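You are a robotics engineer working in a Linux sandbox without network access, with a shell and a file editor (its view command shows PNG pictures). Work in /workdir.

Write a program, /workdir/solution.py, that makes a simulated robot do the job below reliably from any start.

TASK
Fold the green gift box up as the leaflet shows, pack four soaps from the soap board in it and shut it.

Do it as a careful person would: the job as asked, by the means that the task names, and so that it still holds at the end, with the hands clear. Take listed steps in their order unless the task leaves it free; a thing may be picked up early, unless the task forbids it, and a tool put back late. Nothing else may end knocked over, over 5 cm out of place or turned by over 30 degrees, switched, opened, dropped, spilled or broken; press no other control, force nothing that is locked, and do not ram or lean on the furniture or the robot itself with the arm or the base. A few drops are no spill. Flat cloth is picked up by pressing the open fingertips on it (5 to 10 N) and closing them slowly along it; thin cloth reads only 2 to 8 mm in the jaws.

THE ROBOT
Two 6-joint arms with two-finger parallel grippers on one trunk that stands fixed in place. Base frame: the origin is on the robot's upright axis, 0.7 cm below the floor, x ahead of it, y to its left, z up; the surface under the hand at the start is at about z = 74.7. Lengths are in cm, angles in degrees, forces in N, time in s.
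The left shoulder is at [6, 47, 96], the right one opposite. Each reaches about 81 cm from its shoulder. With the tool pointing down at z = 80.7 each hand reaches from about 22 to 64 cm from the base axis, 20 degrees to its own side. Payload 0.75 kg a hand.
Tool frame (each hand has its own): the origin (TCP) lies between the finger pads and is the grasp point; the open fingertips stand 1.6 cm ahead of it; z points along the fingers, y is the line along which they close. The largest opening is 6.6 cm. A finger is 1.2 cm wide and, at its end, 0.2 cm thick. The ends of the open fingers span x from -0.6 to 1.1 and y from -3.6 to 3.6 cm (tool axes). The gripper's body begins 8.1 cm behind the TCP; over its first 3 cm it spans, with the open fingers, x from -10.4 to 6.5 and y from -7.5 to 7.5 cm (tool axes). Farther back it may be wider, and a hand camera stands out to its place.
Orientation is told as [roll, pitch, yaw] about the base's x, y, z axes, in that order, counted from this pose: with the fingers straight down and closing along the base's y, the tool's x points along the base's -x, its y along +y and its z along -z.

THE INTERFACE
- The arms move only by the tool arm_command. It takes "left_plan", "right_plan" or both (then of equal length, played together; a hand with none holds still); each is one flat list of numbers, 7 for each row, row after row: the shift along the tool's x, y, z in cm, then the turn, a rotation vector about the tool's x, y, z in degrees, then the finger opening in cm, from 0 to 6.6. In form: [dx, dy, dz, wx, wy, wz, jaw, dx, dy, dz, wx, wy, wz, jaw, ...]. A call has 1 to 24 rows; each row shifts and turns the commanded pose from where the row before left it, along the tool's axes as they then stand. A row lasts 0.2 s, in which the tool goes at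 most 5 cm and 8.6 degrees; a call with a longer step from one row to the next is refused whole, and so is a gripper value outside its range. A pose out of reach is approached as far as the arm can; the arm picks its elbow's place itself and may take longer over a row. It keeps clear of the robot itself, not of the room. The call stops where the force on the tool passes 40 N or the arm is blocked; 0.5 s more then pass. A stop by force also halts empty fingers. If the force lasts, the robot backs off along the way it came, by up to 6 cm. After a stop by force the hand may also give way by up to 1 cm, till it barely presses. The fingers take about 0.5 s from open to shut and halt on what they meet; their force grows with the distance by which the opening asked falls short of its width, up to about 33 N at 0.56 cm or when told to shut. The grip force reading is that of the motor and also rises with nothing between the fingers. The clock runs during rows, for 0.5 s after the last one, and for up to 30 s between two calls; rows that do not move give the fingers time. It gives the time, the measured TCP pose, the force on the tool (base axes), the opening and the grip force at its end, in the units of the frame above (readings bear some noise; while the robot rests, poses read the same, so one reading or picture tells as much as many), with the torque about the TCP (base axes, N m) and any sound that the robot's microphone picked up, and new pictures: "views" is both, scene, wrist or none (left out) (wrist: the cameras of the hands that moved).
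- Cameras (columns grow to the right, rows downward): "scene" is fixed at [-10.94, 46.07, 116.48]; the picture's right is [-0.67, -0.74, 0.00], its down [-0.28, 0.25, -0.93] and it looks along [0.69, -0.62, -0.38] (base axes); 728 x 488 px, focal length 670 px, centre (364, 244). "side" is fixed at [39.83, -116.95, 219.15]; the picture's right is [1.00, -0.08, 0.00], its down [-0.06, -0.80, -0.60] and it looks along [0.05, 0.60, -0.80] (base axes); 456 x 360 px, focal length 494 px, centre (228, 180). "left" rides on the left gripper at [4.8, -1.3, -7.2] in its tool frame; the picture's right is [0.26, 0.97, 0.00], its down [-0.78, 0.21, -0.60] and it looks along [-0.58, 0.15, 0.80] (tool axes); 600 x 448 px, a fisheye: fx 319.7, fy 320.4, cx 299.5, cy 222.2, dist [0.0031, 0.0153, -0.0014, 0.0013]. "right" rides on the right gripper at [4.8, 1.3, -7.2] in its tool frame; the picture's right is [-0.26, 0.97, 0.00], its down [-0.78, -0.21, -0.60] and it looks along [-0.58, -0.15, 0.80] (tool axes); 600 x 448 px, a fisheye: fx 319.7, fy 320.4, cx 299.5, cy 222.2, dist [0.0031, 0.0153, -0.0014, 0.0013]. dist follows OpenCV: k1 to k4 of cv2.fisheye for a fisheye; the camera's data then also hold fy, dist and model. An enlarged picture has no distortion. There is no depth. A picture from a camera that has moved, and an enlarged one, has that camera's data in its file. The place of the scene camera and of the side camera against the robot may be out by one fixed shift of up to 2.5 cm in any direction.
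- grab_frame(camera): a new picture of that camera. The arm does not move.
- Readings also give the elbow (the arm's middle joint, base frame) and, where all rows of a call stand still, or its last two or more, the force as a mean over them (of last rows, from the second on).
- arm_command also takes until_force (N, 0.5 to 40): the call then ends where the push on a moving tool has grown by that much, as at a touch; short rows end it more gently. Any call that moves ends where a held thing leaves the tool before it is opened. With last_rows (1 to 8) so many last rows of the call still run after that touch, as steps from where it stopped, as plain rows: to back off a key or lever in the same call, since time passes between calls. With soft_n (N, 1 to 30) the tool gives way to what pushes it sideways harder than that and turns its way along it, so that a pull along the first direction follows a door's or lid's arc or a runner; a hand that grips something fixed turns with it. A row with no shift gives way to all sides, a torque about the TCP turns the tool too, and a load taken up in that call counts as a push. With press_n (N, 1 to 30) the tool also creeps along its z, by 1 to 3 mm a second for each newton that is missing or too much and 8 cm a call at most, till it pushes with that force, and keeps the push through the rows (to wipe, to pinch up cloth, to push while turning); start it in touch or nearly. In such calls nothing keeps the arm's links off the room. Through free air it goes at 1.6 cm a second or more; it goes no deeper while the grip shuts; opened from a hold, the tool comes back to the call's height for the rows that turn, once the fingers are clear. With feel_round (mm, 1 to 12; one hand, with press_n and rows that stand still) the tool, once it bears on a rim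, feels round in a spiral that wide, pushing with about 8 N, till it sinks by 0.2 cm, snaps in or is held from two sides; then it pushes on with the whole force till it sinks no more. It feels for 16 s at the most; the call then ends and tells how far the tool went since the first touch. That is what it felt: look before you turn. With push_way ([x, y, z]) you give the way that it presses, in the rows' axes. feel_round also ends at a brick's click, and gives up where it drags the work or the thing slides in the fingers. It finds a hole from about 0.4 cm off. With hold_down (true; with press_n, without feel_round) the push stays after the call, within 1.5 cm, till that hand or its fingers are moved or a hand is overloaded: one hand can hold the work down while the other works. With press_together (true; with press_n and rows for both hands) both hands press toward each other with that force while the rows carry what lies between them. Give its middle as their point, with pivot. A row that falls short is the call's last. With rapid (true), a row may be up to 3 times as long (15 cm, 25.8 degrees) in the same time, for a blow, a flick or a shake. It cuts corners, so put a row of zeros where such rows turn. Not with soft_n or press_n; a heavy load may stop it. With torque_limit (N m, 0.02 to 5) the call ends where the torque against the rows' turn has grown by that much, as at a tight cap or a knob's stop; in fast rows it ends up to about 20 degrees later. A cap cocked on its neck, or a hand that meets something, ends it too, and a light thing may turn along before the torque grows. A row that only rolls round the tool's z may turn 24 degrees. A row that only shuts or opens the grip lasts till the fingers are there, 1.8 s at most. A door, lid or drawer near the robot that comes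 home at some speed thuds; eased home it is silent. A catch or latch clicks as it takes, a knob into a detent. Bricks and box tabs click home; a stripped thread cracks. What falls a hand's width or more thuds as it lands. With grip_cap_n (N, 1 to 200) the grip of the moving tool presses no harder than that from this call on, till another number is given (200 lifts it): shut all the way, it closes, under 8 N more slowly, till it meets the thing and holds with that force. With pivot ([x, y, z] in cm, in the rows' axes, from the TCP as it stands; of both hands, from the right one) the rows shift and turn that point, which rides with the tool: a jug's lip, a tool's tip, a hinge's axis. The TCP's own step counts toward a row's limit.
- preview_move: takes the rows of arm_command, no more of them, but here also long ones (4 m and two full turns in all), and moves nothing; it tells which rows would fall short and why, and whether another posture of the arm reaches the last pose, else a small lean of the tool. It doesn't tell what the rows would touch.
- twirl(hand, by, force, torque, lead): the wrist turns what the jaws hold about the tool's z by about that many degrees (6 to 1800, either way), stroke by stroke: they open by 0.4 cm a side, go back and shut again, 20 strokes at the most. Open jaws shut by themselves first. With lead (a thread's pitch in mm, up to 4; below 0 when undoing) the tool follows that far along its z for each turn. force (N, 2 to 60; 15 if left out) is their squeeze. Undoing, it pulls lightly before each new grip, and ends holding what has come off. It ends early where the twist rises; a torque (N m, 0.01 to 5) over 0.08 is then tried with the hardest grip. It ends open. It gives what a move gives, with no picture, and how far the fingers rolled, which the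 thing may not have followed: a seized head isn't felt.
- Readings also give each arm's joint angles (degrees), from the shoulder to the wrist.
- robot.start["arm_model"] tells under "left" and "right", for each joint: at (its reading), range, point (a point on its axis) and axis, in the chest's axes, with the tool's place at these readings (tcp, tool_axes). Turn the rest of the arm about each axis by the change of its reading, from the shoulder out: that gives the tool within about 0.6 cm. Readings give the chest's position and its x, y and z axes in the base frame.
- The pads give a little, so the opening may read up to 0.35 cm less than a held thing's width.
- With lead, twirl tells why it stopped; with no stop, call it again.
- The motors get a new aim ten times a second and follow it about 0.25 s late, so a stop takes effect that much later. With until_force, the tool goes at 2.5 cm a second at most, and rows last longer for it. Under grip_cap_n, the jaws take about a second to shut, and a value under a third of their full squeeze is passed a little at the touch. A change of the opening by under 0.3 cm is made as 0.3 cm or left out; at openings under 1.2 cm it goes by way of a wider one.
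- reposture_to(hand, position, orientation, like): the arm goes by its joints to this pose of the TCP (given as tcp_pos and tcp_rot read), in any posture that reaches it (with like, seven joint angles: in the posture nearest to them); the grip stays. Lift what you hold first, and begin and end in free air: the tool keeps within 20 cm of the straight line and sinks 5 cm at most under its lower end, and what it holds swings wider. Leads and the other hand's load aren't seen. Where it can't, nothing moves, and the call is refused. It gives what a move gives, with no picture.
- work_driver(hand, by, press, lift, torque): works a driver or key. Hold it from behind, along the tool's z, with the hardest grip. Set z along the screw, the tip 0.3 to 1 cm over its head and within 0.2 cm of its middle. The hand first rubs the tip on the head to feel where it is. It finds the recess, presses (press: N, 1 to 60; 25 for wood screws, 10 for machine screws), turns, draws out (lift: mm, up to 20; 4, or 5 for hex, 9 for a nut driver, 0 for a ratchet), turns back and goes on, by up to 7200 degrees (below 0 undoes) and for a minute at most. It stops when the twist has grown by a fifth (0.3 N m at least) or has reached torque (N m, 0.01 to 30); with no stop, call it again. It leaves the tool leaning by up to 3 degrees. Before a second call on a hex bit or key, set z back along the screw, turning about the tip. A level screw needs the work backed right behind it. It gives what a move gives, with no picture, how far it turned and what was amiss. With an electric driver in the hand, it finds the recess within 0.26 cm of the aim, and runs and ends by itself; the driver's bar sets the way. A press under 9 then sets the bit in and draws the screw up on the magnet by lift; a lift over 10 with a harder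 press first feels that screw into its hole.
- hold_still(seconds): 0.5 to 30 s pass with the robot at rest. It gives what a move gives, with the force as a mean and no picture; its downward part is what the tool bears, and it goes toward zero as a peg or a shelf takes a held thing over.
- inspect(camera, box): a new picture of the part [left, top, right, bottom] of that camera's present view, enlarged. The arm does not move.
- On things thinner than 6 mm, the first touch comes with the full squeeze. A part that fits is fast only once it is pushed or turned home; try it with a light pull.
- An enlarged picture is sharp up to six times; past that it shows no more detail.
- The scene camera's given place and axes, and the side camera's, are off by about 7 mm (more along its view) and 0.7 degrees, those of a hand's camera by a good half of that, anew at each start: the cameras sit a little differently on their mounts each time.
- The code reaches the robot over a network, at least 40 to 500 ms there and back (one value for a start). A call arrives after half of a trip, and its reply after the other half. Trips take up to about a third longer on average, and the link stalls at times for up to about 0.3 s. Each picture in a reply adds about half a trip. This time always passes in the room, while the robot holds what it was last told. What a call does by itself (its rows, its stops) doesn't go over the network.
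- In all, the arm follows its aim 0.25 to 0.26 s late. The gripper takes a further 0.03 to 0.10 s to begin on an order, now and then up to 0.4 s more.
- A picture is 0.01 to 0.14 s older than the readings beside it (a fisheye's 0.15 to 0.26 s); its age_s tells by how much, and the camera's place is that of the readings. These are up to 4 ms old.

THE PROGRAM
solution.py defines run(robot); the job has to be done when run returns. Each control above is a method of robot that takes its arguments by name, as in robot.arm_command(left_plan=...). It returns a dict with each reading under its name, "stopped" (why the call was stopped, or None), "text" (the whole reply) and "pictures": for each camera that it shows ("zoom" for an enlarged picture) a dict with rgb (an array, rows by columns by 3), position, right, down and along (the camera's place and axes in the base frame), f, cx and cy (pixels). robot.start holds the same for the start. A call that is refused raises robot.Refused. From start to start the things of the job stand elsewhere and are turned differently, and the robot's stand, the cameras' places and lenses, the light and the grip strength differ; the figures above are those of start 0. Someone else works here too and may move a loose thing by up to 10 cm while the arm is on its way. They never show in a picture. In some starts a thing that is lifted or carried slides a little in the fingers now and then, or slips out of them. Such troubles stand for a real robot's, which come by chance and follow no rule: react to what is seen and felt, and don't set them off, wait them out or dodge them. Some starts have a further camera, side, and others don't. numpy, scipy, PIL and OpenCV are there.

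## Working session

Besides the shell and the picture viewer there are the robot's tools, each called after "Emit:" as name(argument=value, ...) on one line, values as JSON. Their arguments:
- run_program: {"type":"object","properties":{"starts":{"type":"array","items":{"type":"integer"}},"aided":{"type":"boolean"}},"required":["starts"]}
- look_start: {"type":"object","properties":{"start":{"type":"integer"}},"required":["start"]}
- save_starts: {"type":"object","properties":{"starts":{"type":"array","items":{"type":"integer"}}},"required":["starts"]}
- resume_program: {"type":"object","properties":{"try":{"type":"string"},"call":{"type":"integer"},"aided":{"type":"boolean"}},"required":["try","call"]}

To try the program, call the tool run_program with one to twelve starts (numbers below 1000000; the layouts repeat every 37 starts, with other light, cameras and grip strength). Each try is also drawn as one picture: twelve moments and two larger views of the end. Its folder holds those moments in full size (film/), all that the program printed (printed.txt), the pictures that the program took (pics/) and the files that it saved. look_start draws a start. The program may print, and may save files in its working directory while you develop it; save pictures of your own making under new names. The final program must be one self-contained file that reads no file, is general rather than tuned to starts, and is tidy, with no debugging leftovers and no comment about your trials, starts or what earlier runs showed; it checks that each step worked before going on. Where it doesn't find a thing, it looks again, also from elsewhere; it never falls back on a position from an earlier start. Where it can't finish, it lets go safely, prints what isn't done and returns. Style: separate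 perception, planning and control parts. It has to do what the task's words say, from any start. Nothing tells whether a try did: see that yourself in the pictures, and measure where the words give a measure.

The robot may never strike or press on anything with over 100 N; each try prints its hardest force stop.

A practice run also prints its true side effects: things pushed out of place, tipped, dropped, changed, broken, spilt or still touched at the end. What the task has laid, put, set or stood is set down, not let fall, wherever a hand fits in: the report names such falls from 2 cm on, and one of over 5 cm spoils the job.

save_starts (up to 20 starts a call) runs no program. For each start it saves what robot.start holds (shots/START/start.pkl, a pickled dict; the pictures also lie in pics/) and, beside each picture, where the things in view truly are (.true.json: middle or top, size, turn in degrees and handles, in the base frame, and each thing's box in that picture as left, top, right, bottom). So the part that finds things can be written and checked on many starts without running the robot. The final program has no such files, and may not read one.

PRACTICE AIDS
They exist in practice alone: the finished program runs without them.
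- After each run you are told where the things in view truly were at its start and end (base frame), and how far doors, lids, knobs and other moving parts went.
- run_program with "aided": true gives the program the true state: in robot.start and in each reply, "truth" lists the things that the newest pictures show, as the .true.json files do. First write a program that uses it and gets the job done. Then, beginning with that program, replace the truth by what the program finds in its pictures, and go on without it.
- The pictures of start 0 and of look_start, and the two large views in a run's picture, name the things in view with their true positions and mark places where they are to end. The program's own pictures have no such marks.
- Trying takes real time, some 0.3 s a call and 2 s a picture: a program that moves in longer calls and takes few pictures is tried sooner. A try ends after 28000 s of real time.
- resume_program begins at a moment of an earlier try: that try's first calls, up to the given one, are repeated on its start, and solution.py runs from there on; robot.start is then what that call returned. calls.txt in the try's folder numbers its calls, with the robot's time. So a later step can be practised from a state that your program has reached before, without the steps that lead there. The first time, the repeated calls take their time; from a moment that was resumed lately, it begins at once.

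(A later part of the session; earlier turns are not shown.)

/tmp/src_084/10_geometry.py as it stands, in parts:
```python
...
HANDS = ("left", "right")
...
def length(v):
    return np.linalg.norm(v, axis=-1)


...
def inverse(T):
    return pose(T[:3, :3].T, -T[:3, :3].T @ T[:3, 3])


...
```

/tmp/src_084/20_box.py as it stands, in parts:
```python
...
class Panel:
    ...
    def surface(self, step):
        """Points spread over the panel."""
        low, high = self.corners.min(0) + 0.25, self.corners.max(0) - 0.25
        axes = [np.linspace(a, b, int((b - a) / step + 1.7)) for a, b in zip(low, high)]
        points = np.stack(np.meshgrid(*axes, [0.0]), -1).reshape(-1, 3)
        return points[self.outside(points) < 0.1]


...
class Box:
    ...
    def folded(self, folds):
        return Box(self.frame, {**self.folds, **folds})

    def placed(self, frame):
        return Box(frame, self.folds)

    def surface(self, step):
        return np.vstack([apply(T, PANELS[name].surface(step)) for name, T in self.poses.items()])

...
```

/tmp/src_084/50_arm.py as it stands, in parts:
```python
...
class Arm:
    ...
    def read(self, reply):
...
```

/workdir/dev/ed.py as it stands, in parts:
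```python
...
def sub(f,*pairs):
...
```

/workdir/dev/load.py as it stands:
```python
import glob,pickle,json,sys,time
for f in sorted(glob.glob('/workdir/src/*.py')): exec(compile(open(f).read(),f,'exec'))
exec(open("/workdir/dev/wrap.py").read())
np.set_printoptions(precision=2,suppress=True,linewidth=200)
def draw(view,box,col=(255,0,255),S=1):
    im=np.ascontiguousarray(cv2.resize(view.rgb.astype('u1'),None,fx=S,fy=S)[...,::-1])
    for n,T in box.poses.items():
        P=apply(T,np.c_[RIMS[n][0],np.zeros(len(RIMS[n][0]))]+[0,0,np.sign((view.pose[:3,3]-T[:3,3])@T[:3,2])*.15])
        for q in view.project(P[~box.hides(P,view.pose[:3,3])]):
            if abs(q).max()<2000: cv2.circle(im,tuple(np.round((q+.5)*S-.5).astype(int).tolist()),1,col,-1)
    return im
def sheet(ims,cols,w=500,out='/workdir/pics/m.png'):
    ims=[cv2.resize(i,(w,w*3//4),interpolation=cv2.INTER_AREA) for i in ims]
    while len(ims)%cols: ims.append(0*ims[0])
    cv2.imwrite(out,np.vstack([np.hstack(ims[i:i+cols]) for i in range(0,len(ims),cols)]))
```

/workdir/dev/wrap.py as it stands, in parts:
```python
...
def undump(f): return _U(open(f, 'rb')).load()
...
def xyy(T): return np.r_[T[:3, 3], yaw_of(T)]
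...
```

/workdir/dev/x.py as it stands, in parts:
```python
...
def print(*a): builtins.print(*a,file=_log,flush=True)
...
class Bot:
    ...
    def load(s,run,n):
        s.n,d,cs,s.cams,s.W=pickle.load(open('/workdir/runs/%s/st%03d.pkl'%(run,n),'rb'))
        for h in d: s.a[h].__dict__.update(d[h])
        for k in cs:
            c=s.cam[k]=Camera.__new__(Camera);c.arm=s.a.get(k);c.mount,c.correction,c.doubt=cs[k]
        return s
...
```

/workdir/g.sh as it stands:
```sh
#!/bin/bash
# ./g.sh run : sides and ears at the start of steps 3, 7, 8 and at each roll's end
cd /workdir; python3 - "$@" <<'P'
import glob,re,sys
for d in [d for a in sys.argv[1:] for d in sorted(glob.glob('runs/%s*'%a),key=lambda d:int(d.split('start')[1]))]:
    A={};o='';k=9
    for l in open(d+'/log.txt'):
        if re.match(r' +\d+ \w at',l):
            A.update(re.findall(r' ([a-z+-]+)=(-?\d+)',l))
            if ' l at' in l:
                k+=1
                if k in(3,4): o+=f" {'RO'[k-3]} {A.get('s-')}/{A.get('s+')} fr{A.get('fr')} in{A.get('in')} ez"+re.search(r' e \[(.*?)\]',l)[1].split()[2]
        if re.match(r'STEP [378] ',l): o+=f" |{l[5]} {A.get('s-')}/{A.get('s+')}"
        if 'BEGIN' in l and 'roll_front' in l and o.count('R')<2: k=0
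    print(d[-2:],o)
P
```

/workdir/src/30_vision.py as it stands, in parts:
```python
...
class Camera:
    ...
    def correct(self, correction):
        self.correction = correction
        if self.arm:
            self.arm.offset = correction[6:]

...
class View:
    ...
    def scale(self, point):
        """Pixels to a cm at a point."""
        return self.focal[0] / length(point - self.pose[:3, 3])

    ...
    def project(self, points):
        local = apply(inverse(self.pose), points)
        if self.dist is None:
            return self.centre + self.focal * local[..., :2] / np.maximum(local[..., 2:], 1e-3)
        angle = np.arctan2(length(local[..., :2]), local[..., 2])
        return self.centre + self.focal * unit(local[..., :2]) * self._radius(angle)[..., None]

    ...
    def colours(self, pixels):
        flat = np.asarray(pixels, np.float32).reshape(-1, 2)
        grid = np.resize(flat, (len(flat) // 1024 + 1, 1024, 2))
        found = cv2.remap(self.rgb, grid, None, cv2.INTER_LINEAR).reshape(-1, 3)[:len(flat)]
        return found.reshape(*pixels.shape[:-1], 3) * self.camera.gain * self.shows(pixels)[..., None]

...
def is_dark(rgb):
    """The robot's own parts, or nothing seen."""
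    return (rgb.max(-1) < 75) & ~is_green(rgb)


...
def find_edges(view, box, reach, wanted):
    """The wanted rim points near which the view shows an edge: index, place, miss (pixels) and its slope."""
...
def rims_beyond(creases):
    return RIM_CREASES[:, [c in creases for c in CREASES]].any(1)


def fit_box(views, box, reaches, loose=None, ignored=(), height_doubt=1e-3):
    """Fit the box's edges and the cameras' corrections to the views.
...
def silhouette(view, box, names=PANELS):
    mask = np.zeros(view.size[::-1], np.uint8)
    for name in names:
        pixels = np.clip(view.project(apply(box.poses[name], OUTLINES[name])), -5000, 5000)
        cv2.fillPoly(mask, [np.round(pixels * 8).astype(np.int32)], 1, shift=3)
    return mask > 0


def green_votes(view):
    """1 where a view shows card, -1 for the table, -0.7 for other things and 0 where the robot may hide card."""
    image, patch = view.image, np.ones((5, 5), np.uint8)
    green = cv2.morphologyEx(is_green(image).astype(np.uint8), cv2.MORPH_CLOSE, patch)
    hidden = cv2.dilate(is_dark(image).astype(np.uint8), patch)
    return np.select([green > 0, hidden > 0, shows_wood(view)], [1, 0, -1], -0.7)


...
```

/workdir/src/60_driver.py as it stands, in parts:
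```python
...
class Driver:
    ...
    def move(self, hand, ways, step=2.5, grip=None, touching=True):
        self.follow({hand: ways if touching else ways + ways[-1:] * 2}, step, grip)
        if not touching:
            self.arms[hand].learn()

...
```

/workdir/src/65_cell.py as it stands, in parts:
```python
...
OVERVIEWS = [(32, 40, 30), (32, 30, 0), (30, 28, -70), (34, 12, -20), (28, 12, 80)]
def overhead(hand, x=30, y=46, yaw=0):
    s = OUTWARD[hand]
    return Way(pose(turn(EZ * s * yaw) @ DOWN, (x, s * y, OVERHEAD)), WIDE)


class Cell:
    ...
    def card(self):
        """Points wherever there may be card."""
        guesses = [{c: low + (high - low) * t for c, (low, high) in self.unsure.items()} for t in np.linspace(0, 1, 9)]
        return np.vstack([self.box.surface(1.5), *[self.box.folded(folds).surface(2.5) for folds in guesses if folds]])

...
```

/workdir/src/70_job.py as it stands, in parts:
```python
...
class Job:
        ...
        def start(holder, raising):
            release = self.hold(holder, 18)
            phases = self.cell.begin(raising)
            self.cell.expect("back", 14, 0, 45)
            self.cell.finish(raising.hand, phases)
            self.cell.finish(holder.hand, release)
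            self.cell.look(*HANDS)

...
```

```bash
cd /workdir && cat dev/mask.py; cat > dev/edges.py <<'E'
exec(open('/workdir/dev/load.py').read())
# python3 dev/edges.py RUN N : found edges (yellow) and missing (red) for the TRUE box, cropped
d=glob.glob('/workdir/runs/%s*'%sys.argv[1])[0];ims=[]
c,F0,_=undump(d+'/cell.pkl');W=c.box.frame@inverse(F0)
V,before,box,F,folds=undump(d+'/look%04d.pkl'%int(sys.argv[2]))
tb=box.folded(folds).placed(W@F)
for v in V:
    v.camera.correct(v.camera.usual)
    S=2;im=draw(v,tb,(0,0,255),S)
    i,p,m,s=find_edges(v,tb,4,rims_beyond([])==0)
    for q in v.project(p): cv2.circle(im,tuple(np.round((q+.5)*S-.5).astype(int).tolist()),1,(0,255,255),-1)
    print(len(i),np.round(np.percentile(m,[10,50,90]),1) if len(i) else '', len(find_edges(v,box,4,rims_beyond([])==0)[0]))
    px=v.project(tb.surface(2));lo=np.clip(px.min(0)-25,0,v.size).astype(int)*S;hi=np.clip(px.max(0)+25,0,v.size).astype(int)*S
    ims.append(im[lo[1]:hi[1],lo[0]:hi[0]])
sheet(ims,3,520)
E
timeout 100 python3 dev/edges.py 090_start38 122
```

```text
exec(open('/workdir/dev/load.py').read())
# python3 dev/mask.py RUN N.. : green mask with the edge points found
d=glob.glob('/workdir/runs/%s*'%sys.argv[1])[0];ims=[]
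for n in sys.argv[2:]:
    V,before,box,F,folds=undump(d+'/look%04d.pkl'%int(n))
    for v in V:
        im=np.zeros((*v.image.shape[:2],3),'u1')+90;im[is_green(v.image)]=0,160,0;im[is_dark(v.image)]=0
        i,P,m,s=find_edges(v,box,3,~rims_beyond([]))
        for q in v.project(P): cv2.circle(im,tuple(q.round().astype(int).tolist()),2,(255,0,255),-1)
        ims.append(im);print(n,len(P),v.camera.correction.round(1),v.camera.usual.round(1))
sheet(ims,3,400)
48 [-2.  -0.1  2.1] 117
171 [-0.5  0.1  0.6] 153
25 [-2.2 -1.5  3.1] 4
```

View /workdir/pics/m.png

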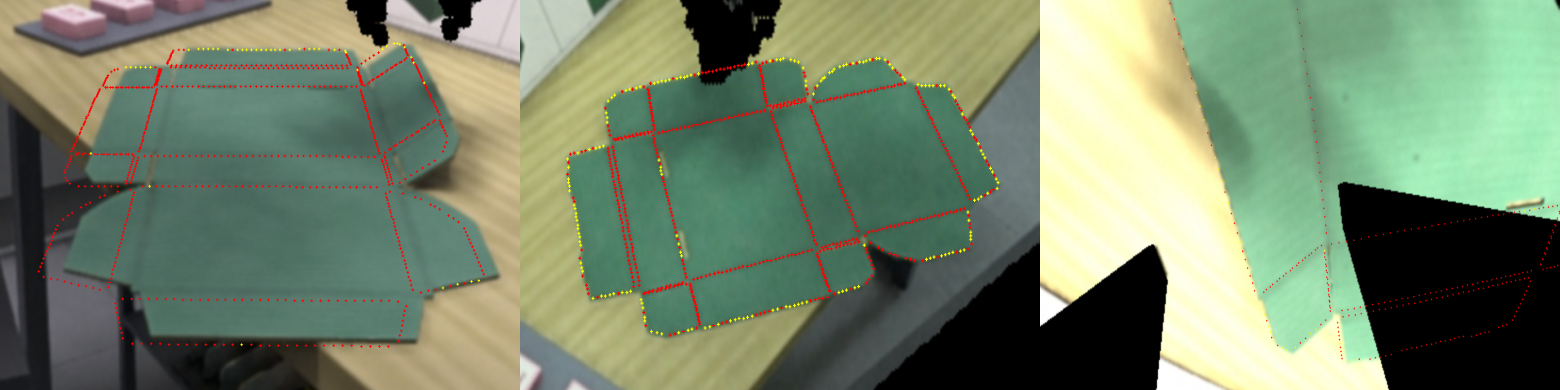

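```bash
cd /workdir && cat > dev/cal.py <<'E'
exec(open('/workdir/dev/load.py').read())
# python3 dev/cal.py GLOB : edge support of the fixed views at the end of the survey
for d in sorted(glob.glob('/workdir/runs/'+sys.argv[1])):
    try: c,F0,_=undump(d+'/cell.pkl')
    except Exception: continue
    o=[]
    for v in c.views:
        if not v.camera.arm:
            i,p,m,s=find_edges(v,c.box,3,~rims_beyond([]));o.append(f'{(abs(m)<1.5).sum()}')
    print(d[-10:],*o,*[c.driver.cameras[n].usual[:6].round(1) for n in c.fixed],flush=True)
    if len(sys.argv)>2: sheet([draw(v,c.box) for v in c.views if not v.camera.arm][-2:],2,700)
E
timeout 500 python3 dev/cal.py '0[89][07]_*'; timeout 100 python3 dev/cal.py 090_start38 1
```

```text
87_start15 162 179 159 162 [ 0.   0.6 -1.   0.3  0.7 -0.1] [-0.8  0.9  0.2  0.5 -0.3 -0.3]
87_start25 124 73 113 81 [ 0.8  0.2  0.7  0.4  0.1 -0. ] [ 0.2  1.   0.3 -0.   0.3  0.6]
87_start27 0 140 0 132 [0. 0. 0. 0. 0. 0.] [ 1.7  1.2  0.6 -0.3  0.  -0.1]
87_start28 141 145 157 147 [-1.9  0.3  1.8  0.   0.   0.5] [-1.4  1.1 -0.9  0.   0.3 -0.3]
87_start29 162 150 155 134 [ 1.8 -0.8  1.2 -0.2 -0.   0.2] [-0.4 -0.1  1.4 -0.4 -0.5 -0.2]
87_start30 135 65 134 72 [ 2.6  0.   0.6 -0.3  0.1 -0.7] [ 1.4  0.5  0.3 -0.1 -0.1 -0.6]
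87_start31 183 121 176 115 [ 0.  -0.3  3.  -0.2 -0.8 -0.2] [-0.3 -0.5  1.5  0.2 -0.1  0. ]
87_start32 162 144 158 149 [-1.   1.6 -1.6 -0.1  0.4  0.1] [-0.  -0.2  1.8  0.5  0.6  0.4]
87_start33 159 71 152 83 [ 0.5 -0.4  1.  -0.2  0.1  0.4] [-0.9  1.3 -0.6  0.3  0.3  0.2]
87_start34 185 98 185 103 [-0.1  0.8 -1.2  0.1 -0.7 -0.9] [ 0.1  1.5  0.6 -0.6  0.1 -0.8]
87_start35 177 153 176 141 [-1.7 -0.3  1.2 -0.8  0.2 -0.6] [ 1.2 -1.   1.3  0.2  0.3 -0.2]
87_start36 158 102 162 87 [ 1.4  0.2 -0.3  0.1  0.6  0.1] [-0.5 -1.1  1.2 -0.3 -0.2  0.3]
90_start37 147 177 140 192 [-0.8  0.7  0.1 -0.7 -0.2 -0.2] [-1.5  0.4  0.3 -0.4 -0.3 -0.3]
90_start38 29 180 24 201 [-1.7  1.7 -0.4  0.1 -0.2  0.3] [ 1.   0.5 -0.6 -0.   0.8  0.2]
90_start41 162 200 162 196 [0.3 0.8 0.3 0.9 0.  0.2] [-0.2  0.6  1.1  0.2  0.7  0.4]
90_start42 146 173 152 178 [-2.6  1.1 -0.  -0.2 -0.2  0.1] [ 1.1  1.5 -1.3 -0.   0.5  0.2]
90_start43 127 171 173 166 [-2.7  0.5  1.7  0.   0.5 -0.3] [0.6 0.7 0.5 0.  0.2 0.3]
90_start44 178 133 173 114 [1.7 1.4 1.  0.1 0.  0.4] [ 1.  -0.6  1.8  0.3  0.3  0.1]
90_start46 134 136 123 136 [ 1.5  0.   1.5 -0.4 -0.1 -0. ] [ 2.7  0.4  0.6  0.2 -0.  -0.5]
90_start49 157 100 153 77 [-1.1 -0.7  0.5  0.3  0.1  0.3] [ 1.4 -0.6  1.5 -0.1  0.3 -0.4]
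90_start54 101 94 109 91 [-2.2  0.   1.2  0.1  0.6  0.4] [0.3 0.4 1.1 0.2 0.5 0.7]
90_start57 169 165 158 154 [-0.6  0.1  1.2  0.6 -0.6 -0.6] [-0.6 -0.   1.1 -0.   0.  -0.1]
90_start63 142 141 146 143 [-2.   0.6  0.8  0.1  0.5  0.6] [ 1.5  1.  -0.6  0.1  0.6  0.2]
90_start64 0 160 0 139 [0. 0. 0. 0. 0. 0.] [-1.1  1.3 -0.5  0.   0.1  0. ]
90_start38 29 180 24 201 [-1.7  1.7 -0.4  0.1 -0.2  0.3] [ 1.   0.5 -0.6 -0.   0.8  0.2]
```

View /workdir/pics/m.png

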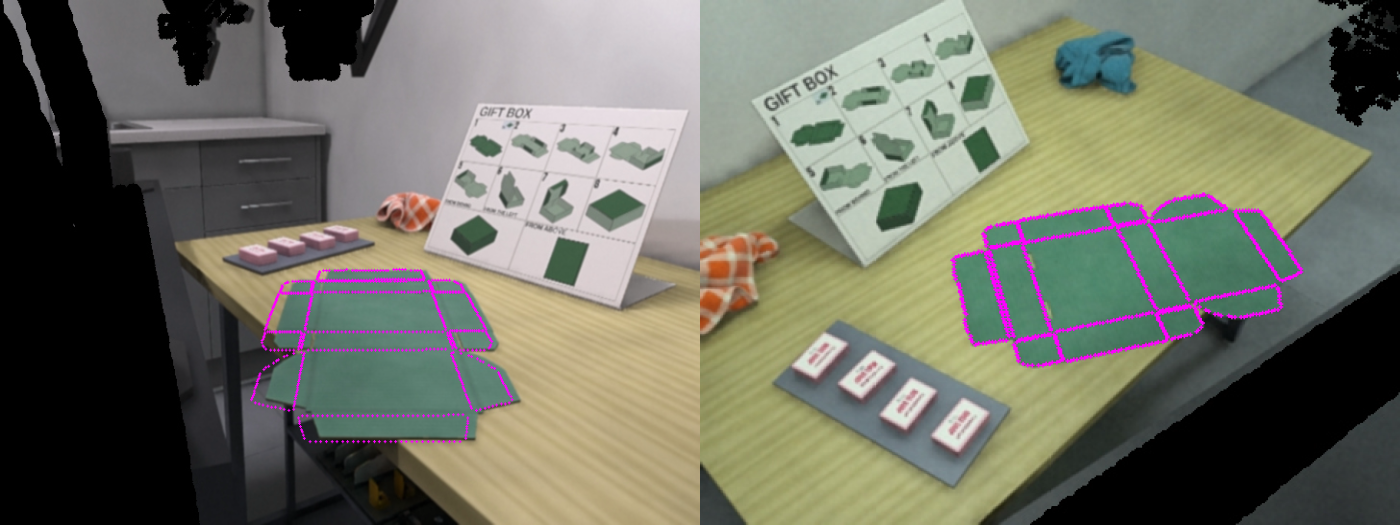

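```bash
cd /workdir && python3 - <<'E'
import pickle,glob
o=[]
for f in sorted(glob.glob('shots/*/start.pkl'),key=lambda f:int(f.split('/')[1])):
    s=pickle.load(open(f,'rb'));o.append(f.split('/')[1]+('' if 'side' in s['pictures'] else 'NOSIDE')+str([round(x) for x in s['pictures']['scene']['position']]).replace(' ',''))
print(*o)
E
timeout 100 python3 dev/cal.py 090_start64 1; cat src/35_table.py
```

```text
0[-11,46,116] 1[59,-128,127] 2[14,-96,123] 3[5,-82,126] 4[17,-82,114] 5[70,-103,110] 6[13,-100,120] 7[-13,36,116] 8[3,-81,125] 9[0,-90,121] 10[11,-94,125] 11[5,-125,135] 12[6,-92,128] 13[5,82,106] 14[26,102,124] 15[59,-103,105] 16[62,70,125] 17[19,98,117] 18[23,-95,111] 19[17,-85,109] 20[55,-92,113] 21[-10,-124,119] 22[46,114,115] 23[16,80,116] 24[38,-128,126] 25[16,63,116] 26[2,-100,112] 27[25,65,124] 28[13,79,120] 29[11,-98,122] 30[28,-106,111] 31[4,-91,126] 32[39,53,114] 33[25,75,106] 34[25,-100,115] 35[-16,36,110] 36[12,-128,125] 37[48,-136,111] 38[16,-92,104] 39[10,-93,124]
90_start64 0 160 0 139 [0. 0. 0. 0. 0. 0.] [-1.1  1.3 -0.5  0.   0.1  0. ]
# ======================================================================================
# Perception: the table and what stands on it
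# ======================================================================================

MAP_CORNER, MAP_SHAPE = np.array([0, -95, 0]), (96, 181, 36)
LEAFLET, LEAFLET_SLOPE = np.array([19.3, 42.0, 26.5]), 1.9


def tint(rgb):
    """Red and blue against green, which shade does not change."""
    return np.log((rgb[..., [0, 2]] + 2) / (rgb[..., [1]] + 2))


def off_blank(points):
    """How far points in the box's frame lie outside the flat blank."""
    return np.min([panel.outside(points) for panel in PANELS.values()], 0)


def balance_colours(views, blank):
    """Set each camera's gains so that table and card lie alike on either side of the test for green."""
    def samples(camera, points):
        rgb = np.vstack([view.colours(view.project(apply(blank.frame, points))) for view in views if view.camera is camera])
        return rgb[~is_dark(rgb)]

    grid = np.array(list(product(range(-20, 21), range(-39, 25), (0,))))
    for camera in {view.camera for view in views}:
        wood, card = samples(camera, grid[np.abs(off_blank(grid) - 3) < 1]), samples(camera, grid[off_blank(grid) < -1])
        divide = np.median(tint(card)[:, 0]) + 0.3 if len(card) else np.inf
        wood = wood[tint(wood)[:, 0] > divide]
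        if min(len(wood), len(card)) >= 30:
            red, blue = np.exp([-0.2, -0.25] - (np.median(tint(wood), 0) + np.median(tint(card), 0)) / 2)
            camera.gain *= np.float32([red, 1, blue])
            camera.wood = np.median(wood / wood[:, [1]], 0) * np.median(wood[:, 1]) * [red, 1, blue]


def shows_wood(view):
    image, wood = cv2.GaussianBlur(view.image, (0, 0), 1.0), view.camera.wood
    mask = (length((tint(image) - tint(wood)) / [0.09, 0.13]) < 1) & (image[..., 1] > 0.38 * wood[1])
    return cv2.morphologyEx(mask.astype(np.uint8), cv2.MORPH_OPEN, np.ones((7, 7), np.uint8)) > 0


def carve(views, masks, points):
    """How many views show their mask through each point."""
    count = np.zeros(points.shape[:-1], int)
    for view, mask in zip(views, masks):
        pixels = view.project(points)
        columns, rows = np.moveaxis(np.clip(np.round(pixels), 0, view.size - 1).astype(int), -1, 0)
        count += mask[rows, columns] & view.shows(pixels)
    return count


def with_leaflet(heights, bareness):
    """The heights with the leaflet's slope put in. It is the one tall thing; being hollow, it is found by its foot."""
    foot = [(x, y, 0) for x in (1, 2, 4, 7) for y in range(-20, 21, 2)]
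    around = [(x, y, 0) for x in (-1, -2, -4) for y in range(-22, 23, 2)] + list(product(range(7), (-23, -22, 22, 23), (0,)))
    votes = np.pad(np.stack([-bareness, bareness], -1), ((25, 25), (25, 25), (0, 0)))
    cell, yaw, score = best_match(votes, 25, np.array(foot + around), [0] * len(foot) + [1] * len(around), range(-80, 81, 2))
    if score < 0.45:
        return heights
    cells = np.stack([*np.indices(heights.shape), 0 * heights], -1)
    depth, aside, _ = np.moveaxis(apply(inverse(flat_pose(*cell, yaw)), cells), -1, 0)
    slope = np.clip(LEAFLET_SLOPE * (depth + 0.8), 0, LEAFLET[2] + 1)
    return np.where((depth > -1.5) & (np.abs(aside) < LEAFLET[1] / 2 + 1), slope, np.minimum(heights, 9))


def map_table(views, blank):
    """Maps, in cells of 1 cm, of where the table is and of how high things may stand on it."""
    cells = np.moveaxis(np.indices((*MAP_SHAPE[:2], 28)), 0, -1) + MAP_CORNER + EZ * (blank.frame[2, 3] - CARD / 2)
    woods = [shows_wood(view) for view in views]
    grounds = [wood | ndimage.binary_dilation(silhouette(view, blank) & is_green(view.image), iterations=4)
               for view, wood in zip(views, woods)]
    clear = carve(views, grounds, cells)
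    covered = carve(views, [~ground & ~is_dark(view.image) for view, ground in zip(views, grounds)], cells[:, :, 0])
    free = clear > (covered[..., None] > 1)
    patches, _ = ndimage.label(ndimage.binary_opening(free[..., 0], iterations=2))
    bare = (patches == np.bincount(patches[patches > 0]).argmax()) & (carve(views, woods, cells[:, :, 0]) > 1)
    hull = cv2.convexHull(np.argwhere(ndimage.binary_opening(bare, iterations=2))[:, ::-1].astype(np.int32))
    top = cv2.fillConvexPoly(np.zeros(MAP_SHAPE[:2], np.uint8), hull, 1) > 0
    in_sight = ndimage.binary_erosion(top, iterations=2) & (cells[:, :, 0, 0] > 20)
    heights = np.where(free.any(-1), free.argmax(-1), free.shape[-1]) * in_sight
    heights = with_leaflet(heights, top * (clear[..., 0] - covered) / (clear[..., 0] + covered + 0.5))
    return top, heights * (off_blank(apply(inverse(blank.frame), cells[:, :, 0])) > 0.8)
```

View /workdir/pics/m.png

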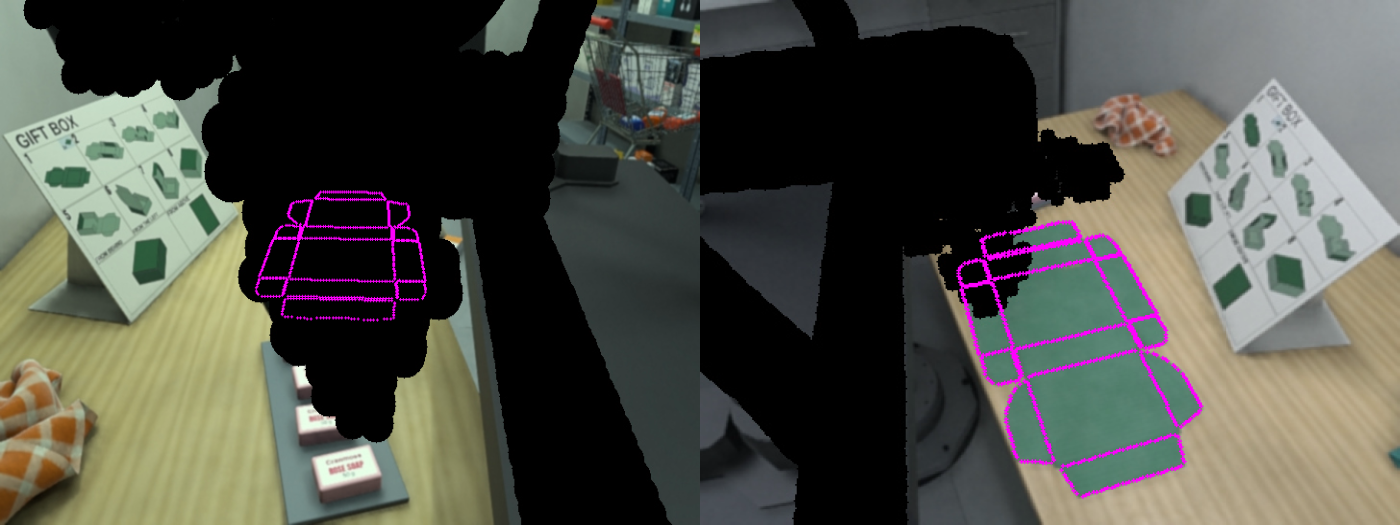

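```bash
cd /workdir && cat dev/ed.py && python3 - <<'E'
import sys;sys.path.insert(0,'dev')
from ed import sub
sub('30','''def find_blank(views, centre, span):''','''def aim_camera(view, blank, most=50):
    """Shift a fixed camera across its view until the blank's silhouette covers most card."""
    votes = np.pad(green_votes(view), most).astype(np.float32)
    scores = cv2.matchTemplate(votes, silhouette(view, blank).astype(np.float32), cv2.TM_CCORR).T.ravel()
    offsets = np.array(list(product(range(-most, most + 1), repeat=2)))
    offset = offsets[np.argmax(scores - 5 * length(offsets))] / view.scale(blank.frame[:3, 3])
    view.camera.correct(view.camera.correction - np.pad(offset, (0, 10)))


def find_blank(views, centre, span):''',
'''        return fit_box(views, guess, (50, 40, 30, 20, 12, 8, 4, 3, 3), height_doubt=1.0)
''','''        guess, _ = fit_box(views, guess, (50, 40, 30, 20), height_doubt=1.0)
        for view in views:
            if not view.camera.arm:
                aim_camera(view, guess)
        return fit_box(views, guess, (20, 12, 8, 4, 3, 3), height_doubt=1.0)
''')
sub('65','''        """Views of the whole table, from both hands high above it and from the fixed cameras."""
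        views = []
        for hand in HANDS:
            views += [self.view_from(hand, [overhead(hand, *place)]) for place in OVERVIEWS]
            self.driver.move(hand, [overhead(hand)], 4, touching=False)
        return views + [self.driver.view(name) for name in self.fixed]
''','''        """Views of the whole table: from both hands high above it, and from each fixed camera when the arms hide least."""
        views, fixed = [], []
        for hand in HANDS:
            views += [self.view_from(hand, [overhead(hand, *place)]) for place in OVERVIEWS]
            fixed.append(self.fixed_views())
            self.driver.move(hand, [overhead(hand)], 4, touching=False)
        return views + [min(same, key=lambda view: is_dark(view.colours(view.project(WORK_AREA))).sum())
                        for same in zip(self.fixed_views(), *fixed)]
''','''    def view_from(self, hand, ways):''','''    def fixed_views(self):
        return [self.driver.view(name) for name in self.driver.cameras if name not in HANDS]

    def view_from(self, hand, ways):''',
'''        self.fixed = [name for name in self.driver.cameras if name not in HANDS]
''','',
'''        views += [self.driver.view(name) for name in self.fixed]
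''','''        views += self.fixed_views()
''',
'''[*more, *map(self.driver.view, (*self.fixed, *hands))]''','''[*more, *self.fixed_views(), *map(self.driver.view, hands)]''',
'''(28, 12, 80)]
''','''(28, 12, 80)]
WORK_AREA = np.array(list(product(range(20, 65, 2), range(-45, 46, 2), (75,))))
''')
E
sed -i 's/for n in c.fixed/for n in c.driver.cameras if n not in HANDS/' dev/cal.py; grep -n "\.fixed\b" src/* dev/*.py | head
cat > dev/recal.py <<'E'
exec(open('/workdir/dev/load.py').read())
for d in sorted(glob.glob('/workdir/runs/'+sys.argv[1])):
    c,F0,_=undump(d+'/cell.pkl');t=time.time()
    sup=lambda b:[int((abs(find_edges(v,b,3,~rims_beyond([]))[2])<1.5).sum()) for v in c.views]
    s0=sup(c.box)
    for cam in c.driver.cameras.values():
        cam.usual=np.zeros(12);cam.correct(cam.usual);cam.doubt=np.array([0.3] * 6 + [0.7, 0.5, 0.5, 2.5, 2.5, 2.5] if cam.arm else [1.5] * 3 + [0.6] * 9)
    b=find_blank(c.views,c.box.frame[:3,3],12);s1=sup(b)
    print(d[-10:],s0[-2:],sum(s0),'>',s1[-2:],sum(s1),(xyy(b.frame)-xyy(c.box.frame)).round(2),'%.0fs'%(time.time()-t),flush=True)
E
(timeout 550 python3 dev/recal.py '087*' > /tmp/r1 &) ; timeout 550 python3 dev/recal.py '090*'; sleep 5; cat /tmp/r1
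```

```text
import glob
def sub(f,*pairs):
    f=(glob.glob('/workdir/src/%s*'%f) or ['/workdir/'+f])[0];s=open(f).read()
    for a,b in zip(pairs[::2],pairs[1::2]):
        if isinstance(a,tuple):
            i=s.index(a[0]);j=s.index(a[1],i+1) if a[1] else len(s);s=s[:i]+b+s[j:]
        else:
            assert s.count(a)==1,(f,a,s.count(a));s=s.replace(a,b)
    open(f,'w').write(s)
dev/map1.py:11:    c,F,truth=undump(f);n=len(c.fixed)+10
dev/mkviews.py:18:    for v,nm in zip(V[-2:],JOB.cell.fixed): v.camera=cams[nm];out.append(v)
dev/mkviews.py:23:    dump((c.views[:10+len(c.fixed)],c.box,c.room,[dict(centre=apply(W,t['centre']),yaw=t['yaw']) for t in truth if t['name']=='soap']),'old/sv%s.pkl'%f.split('/')[1])
90_start37 [140, 192] 3268 > [134, 189] 3306 [ 0.   -0.   -0.01  0.02] 19s
90_start38 [24, 201] 3027 > [166, 189] 3263 [-0.01  0.01  0.02 -0.  ] 16s
90_start41 [162, 196] 3206 > [165, 193] 3218 [-0.    0.   -0.01 -0.  ] 14s
90_start42 [152, 178] 3261 > [162, 181] 3270 [-0.01  0.01  0.03  0.01] 17s
90_start43 [173, 166] 3094 > [172, 168] 3083 [-0.01  0.01 -0.01 -0.01] 15s
90_start44 [173, 114] 3226 > [179, 117] 3231 [ 0.    0.    0.03 -0.01] 15s
90_start46 [123, 136] 2735 > [132, 136] 2751 [-0.    0.01  0.01  0.02] 16s
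90_start49 [153, 77] 2945 > [146, 87] 2914 [ 0.   -0.    0.   -0.02] 16s
90_start54 [109, 91] 2524 > [99, 106] 2552 [-0.   -0.01 -0.   -0.01] 12s
90_start57 [158, 154] 3058 > [158, 155] 3078 [-0.   -0.    0.02  0.  ] 16s
90_start63 [146, 143] 2705 > [133, 139] 2671 [-0.    0.01  0.01  0.01] 15s
90_start64 [0, 139] 2931 > [0, 153] 2920 [ 0.01  0.03 -0.05  0.03] 11s
87_start15 [159, 162] 3337 > [154, 154] 3285 [0.   0.02 0.03 0.02] 19s
87_start25 [113, 81] 2361 > [112, 87] 2420 [ 0.    0.    0.01 -0.03] 13s
87_start27 [0, 132] 2671 > [0, 131] 2722 [ 0.   -0.02 -0.03 -0.02] 19s
87_start28 [157, 147] 2793 > [155, 150] 2795 [-0.   -0.    0.01 -0.01] 14s
87_start29 [155, 134] 2962 > [148, 145] 2984 [ 0.01  0.01 -0.02  0.02] 15s
87_start30 [134, 72] 2574 > [148, 82] 2668 [-0.   -0.   -0.01  0.01] 14s
87_start31 [176, 115] 3334 > [182, 113] 3337 [ 0.01 -0.03  0.   -0.02] 13s
87_start32 [158, 149] 2595 > [157, 130] 2627 [ 0.01 -0.03  0.01 -0.04] 12s
87_start33 [152, 83] 2982 > [144, 81] 2946 [-0.    0.01  0.01  0.01] 15s
87_start34 [185, 103] 3314 > [178, 112] 3332 [ 0.01 -0.01 -0.03 -0.02] 14s
87_start35 [176, 141] 2307 > [174, 145] 2311 [-0.01  0.02 -0.    0.02] 10s
87_start36 [162, 87] 3282 > [167, 103] 3271 [-0.01  0.01 -0.01  0.01] 13s
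```

Emit:
save_starts(starts=[5000,5001,5002,5003,5004,5005,5006,5007,5008,5009,5010,5011,5012,5013,5014,5015,5016,5017,5018,5019])

```text
shots/5000: start.pkl, pics/000_scene.true.json, pics/000_right.true.json, pics/000_left.true.json, pics/000_side.true.json
shots/5001: start.pkl, pics/000_scene.true.json, pics/000_right.true.json, pics/000_left.true.json, pics/000_side.true.json
shots/5002: start.pkl, pics/000_scene.true.json, pics/000_right.true.json, pics/000_left.true.json, pics/000_side.true.json
shots/5003: start.pkl, pics/000_scene.true.json, pics/000_right.true.json, pics/000_left.true.json, pics/000_side.true.json
shots/5004: start.pkl, pics/000_scene.true.json, pics/000_right.true.json, pics/000_left.true.json, pics/000_side.true.json
shots/5005: start.pkl, pics/000_scene.true.json, pics/000_right.true.json, pics/000_left.true.json, pics/000_side.true.json
shots/5006: start.pkl, pics/000_scene.true.json, pics/000_right.true.json, pics/000_left.true.json, pics/000_side.true.json
shots/5007: start.pkl, pics/000_scene.true.json, pics/000_right.true.json, pics/000_left.true.json, pics/000_side.true.json
shots/5008: start.pkl, pics/000_scene.true.json, pics/000_right.true.json, pics/000_left.true.json, pics/000_side.true.json
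shots/5009: start.pkl, pics/000_scene.true.json, pics/000_right.true.json, pics/000_left.true.json, pics/000_side.true.json
shots/5010: start.pkl, pics/000_scene.true.json, pics/000_right.true.json, pics/000_left.true.json, pics/000_side.true.json
shots/5011: start.pkl, pics/000_scene.true.json, pics/000_right.true.json, pics/000_left.true.json, pics/000_side.true.json
shots/5012: start.pkl, pics/000_scene.true.json, pics/000_right.true.json, pics/000_left.true.json, pics/000_side.true.json
shots/5013: start.pkl, pics/000_scene.true.json, pics/000_right.true.json, pics/000_left.true.json, pics/000_side.true.json
shots/5014: start.pkl, pics/000_scene.true.json, pics/000_right.true.json, pics/000_left.true.json, pics/000_side.true.json
shots/5015: start.pkl, pics/000_scene.true.json, pics/000_right.true.json, pics/000_left.true.json, pics/000_side.true.json
shots/5016: start.pkl, pics/000_scene.true.json, pics/000_right.true.json, pics/000_left.true.json, pics/000_side.true.json
shots/5017: start.pkl, pics/000_scene.true.json, pics/000_right.true.json, pics/000_left.true.json, pics/000_side.true.json
shots/5018: start.pkl, pics/000_scene.true.json, pics/000_right.true.json, pics/000_left.true.json, pics/000_side.true.json
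shots/5019: start.pkl, pics/000_scene.true.json, pics/000_right.true.json, pics/000_left.true.json, pics/000_side.true.json
```

```bash
cd /workdir && rm -rf shots/50??; ./g.sh 090 087; ./f.sh 090_start54; ./f.sh 090_start46; ./f.sh 087_start28;  ./f.sh 090_start49
```

```text
37  |3 86/85 |7 86/87 |8 86/87 R 84/84 fr79 in59 ez0.4 O 85/85 fr89 in116 ez-0.8
38  |3 76/72 |7 77/74 |8 77/73 R 76/72 fr79 in61 ez0.4 O 77/75 fr91 in68 ez2. R 76/72 fr85 in66 ez0.1 O 77/75 fr91 in75 ez1.9
41  |3 88/87 |7 87/87 |8 87/87 R 86/86 fr81 in63 ez0.3 O 88/88 fr87 in124 ez-0.9
42  |3 88/86 |7 88/86 |8 84/86 R 84/85 fr78 in70 ez0.1 O 84/85 fr90 in119 ez-1.
43  |3 92/86 |7 87/87 |8 87/87 R 87/86 fr81 in52 ez0.5 O 87/87 fr88 in116 ez-1.
44  |3 88/84 |7 88/86 |8 88/86 R 88/86 fr0 in26 ez-0. O 86/82 fr77 in58 ez0.4
46  |3 89/88 |7 88/86 |8 88/85 R 81/85 fr82 in62 ez0.4 O 83/85 fr88 in96 ez0.7 R 88/87 fr52 in75 ez-0.1 O 88/87 fr82 in75 ez-0.2
49  |3 89/85 |7 87/86 |8 87/86 R 85/85 fr86 in55 ez0.4 O 86/86 fr90 in123 ez-1.
54  |3 91/92 |7 89/90 |8 89/90 R 87/86 fr84 in55 ez0.5 O 87/86 fr88 in119 ez-0.8 R 88/88 fr80 in76 ez-0.3 O 90/90 fr70 in88 ez0.2
57  |3 88/86 |7 88/86 |8 88/86 R 86/85 fr77 in63 ez0.2 O 86/86 fr88 in116 ez-0.6
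63  |3 95/89 |7 90/84 |8 90/82 R 88/81 fr78 in64 ez0.4 O 88/85 fr89 in120 ez-0.7
64  |3 88/84 |7 88/85 |8 88/85 R 88/82 fr84 in59 ez0.3 O 88/85 fr90 in124 ez-1.
15  |3 88/86 |7 87/85 |8 86/85 R 85/85 fr78 in65 ez0.2 O 86/86 fr90 in127 ez-1.2
25 
27  |3 90/86 |7 86/87 |8 86/87 R 86/87 fr0 in24 ez-0.2 O 86/84 fr73 in70 ez0.4
28  |3 82/85 |7 83/86 |8 83/86 R 80/85 fr85 in57 ez0.4 O 82/85 fr90 in107 ez-0. R 83/85 fr84 in69 ez-0.2 O 90/90 fr80 in88 ez-0.3
29  |3 73/83 |7 73/85 |8 73/85 R 73/84 fr0 in24 ez-0.1 O 73/82 fr78 in64 ez0.2
30  |3 87/82 |7 88/84 |8 88/84 R 86/82 fr82 in58 ez0.3 O 86/86 fr89 in124 ez-0.8
31  |3 84/87 |7 85/87 |8 85/87 R 85/87 fr82 in50 ez0.7 O 88/88 fr86 in116 ez-0.7
32  |3 83/85 |7 84/85 |8 84/82 R 84/81 fr1 in30 ez0. O 84/81 fr2 in28 ez-1.2 R 84/81 fr76 in63 ez0.4 O 84/84 fr90 in117 ez-0.6
33  |3 90/87 |7 89/86 |8 87/86 R 81/83 fr88 in50 ez0.4 O 83/83 fr90 in113 ez-0.4
34  |3 92/88 |7 87/87 |8 87/87 R 86/83 fr79 in66 ez0.3 O 86/86 fr90 in127 ez-1.2
35  |3 90/87 |7 88/86 |8 88/86 R 87/84 fr83 in58 ez0.5 O 87/87 fr87 in121 ez-0.9
36  |3 88/84 |7 88/86 |8 88/86 R 88/86 fr0 in24 ez-0. O 87/85 fr74 in67 ez0.2
54 
 @423 u- s90,89 e81,84 l5:84/11/55 r25:85/11/54 r26:85/10/54 l7:88/13/119 r-4:88/12/120 | r2:90/11/128 | l21:90/11/129t2 r28:90/33/127 l23:90/37/126 r25:90/38/125 r20:90/43/124 r19:90/44/123 r18:90/44/122 r17:90/45/121 r22:90/46/123 r19:90/47/122 r18:90/48/122 r19:90/49/120 r16:90/50/122 l28:90/51/121 l33:90/52/121 r16:90/52/120 r16:90/56/118 r17:90/60/113 r20:90/62/110 r20:89/68/100 l34:89/69/99 r19:89/72/100 r15:89/73/99 r16:89/74/98 r16:89/74/97 r16:89/74/98 l-4:90/64/109 r-4:52/40/76
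 @527 u- s88,88 e86,86 l1:80/40/76 r21:82/40/76 l16:70/32/88 r-5:71/32/88 | r29:74/15/106 l-2:75/16/106 | l-2:76/16/106 l3:78/17/106 l14:78/17/107 l18:79/17/107t2 l22:79/18/107t3 STOPr r2:79/30/94
 @590 u- s91,91 e88,88 l2:52/33/78 l3:83/33/78 r22:84/33/78 l19:68/27/93 r-5:69/27/93 | r10:70/27/93 r34:68/38/82 l-4:66/54/64 | l4:65/54/64 l19:65/54/65 STOPr r4:67/38/81
46  |
 @492 u- s85,88 e87,71 l4:82/9/62s-81 l13:88/10/96 r-5:90/11/118 | r-2:90/11/119 r6:90/12/122 l-3:90/12/123 | l3:90/11/124 l18:90/11/125 r24:90/38/125 l22:90/43/123 l30:90/45/122 l21:90/46/122 l26:90/47/122 r24:90/52/122 r22:90/55/120 r20:90/56/119 r19:90/57/117 r21:89/61/108 r17:90/63/116 r18:90/64/116 r19:90/65/114 r17:90/67/111 r22:89/72/99 l31:89/74/97 r20:89/74/98 r17:89/73/99 r17:89/73/100 r20:89/73/99 r14:89/72/100 r16:89/72/101 r16:89/73/100 r17:89/72/101 r15:89/72/102 r17:89/72/101 r14:89/72/102 r18:89/71/103 r16:89/72/102 l-4:90/66/108 r-4:52/40/75
 @594 u- s87,88 e87,86 l2:82/40/75 r20:83/40/75 l15:71/32/89 r-4:72/32/89 | r28:76/15/106 l-3:77/16/106 | l2:79/17/107 l3:80/17/108 l3:87/45/101 l18:86/55/91t2 l21:86/56/91t2 leftr l22:90/70/108 r12:90/70/110 r16:90/71/109 r12:90/75/104 l24:90/77/102 l26:90/80/100 clickclick r10:90/81/99 r15:90/83/96
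28 
 @749 u- s86,83 e84,81 l4:85/9/57s-80 r21:85/9/56 l8:90/12/107s-82 r-5:90/12/110 | r0:90/12/113 r2:90/11/114 leftr leftr l0:90/14/121 l4:90/14/122 l-4:90/13/124 | l3:90/12/124 l16:90/12/125 l22:90/12/125t2 r23:90/37/124 l22:90/39/124 l29:90/40/123 l22:90/42/123 r19:90/42/122 r20:90/43/122 r0:90/45/122 l30:90/47/120 l29:90/49/118 r2:90/54/121 r1:90/58/120 r1:90/60/119 r1:90/61/118 r0:89/68/104 l34:89/74/98 l29:89/74/97 r0:89/74/98 r0:89/73/99 r0:89/73/100 r0:89/73/99 r3:89/73/100 r1:89/72/101 r1:89/73/100 r1:89/72/101 r2:89/72/102 r1:89/72/101 l-4:89/65/105 r-4:52/39/73e-+82
 @857 u- s86,84 e85,82 l3:84/38/69 l7:80/38/88 | r-1:80/39/88 r3:81/39/88 r5:86/49/96 l-4:86/49/95 | l17:86/52/92 l20:86/53/90 r22:90/66/109t3 l24:90/67/108t2 r21:90/69/111t3 r21:90/71/110t3 r19:90/72/108t2 r19:90/73/106t2 clickclick r1:90/80/99
49 
 @447 u- s86,87 e84,84 l5:86/8/55 l6:90/12/123 r-5:90/11/124 | r-1:90/11/126 r4:90/11/128 | r22:90/37/124 l20:90/44/123 l28:90/46/122 r23:90/48/123 r19:90/51/122 r19:90/52/121 r20:90/52/120 r18:90/54/114 l30:90/55/113 r16:90/60/119t2 r16:90/61/118 r17:90/64/115 r16:90/67/112 r0:90/70/108 r0:90/71/109 r1:90/73/107 r5:90/74/106 clickclick r0:90/81/98 l-4:90/83/96
```

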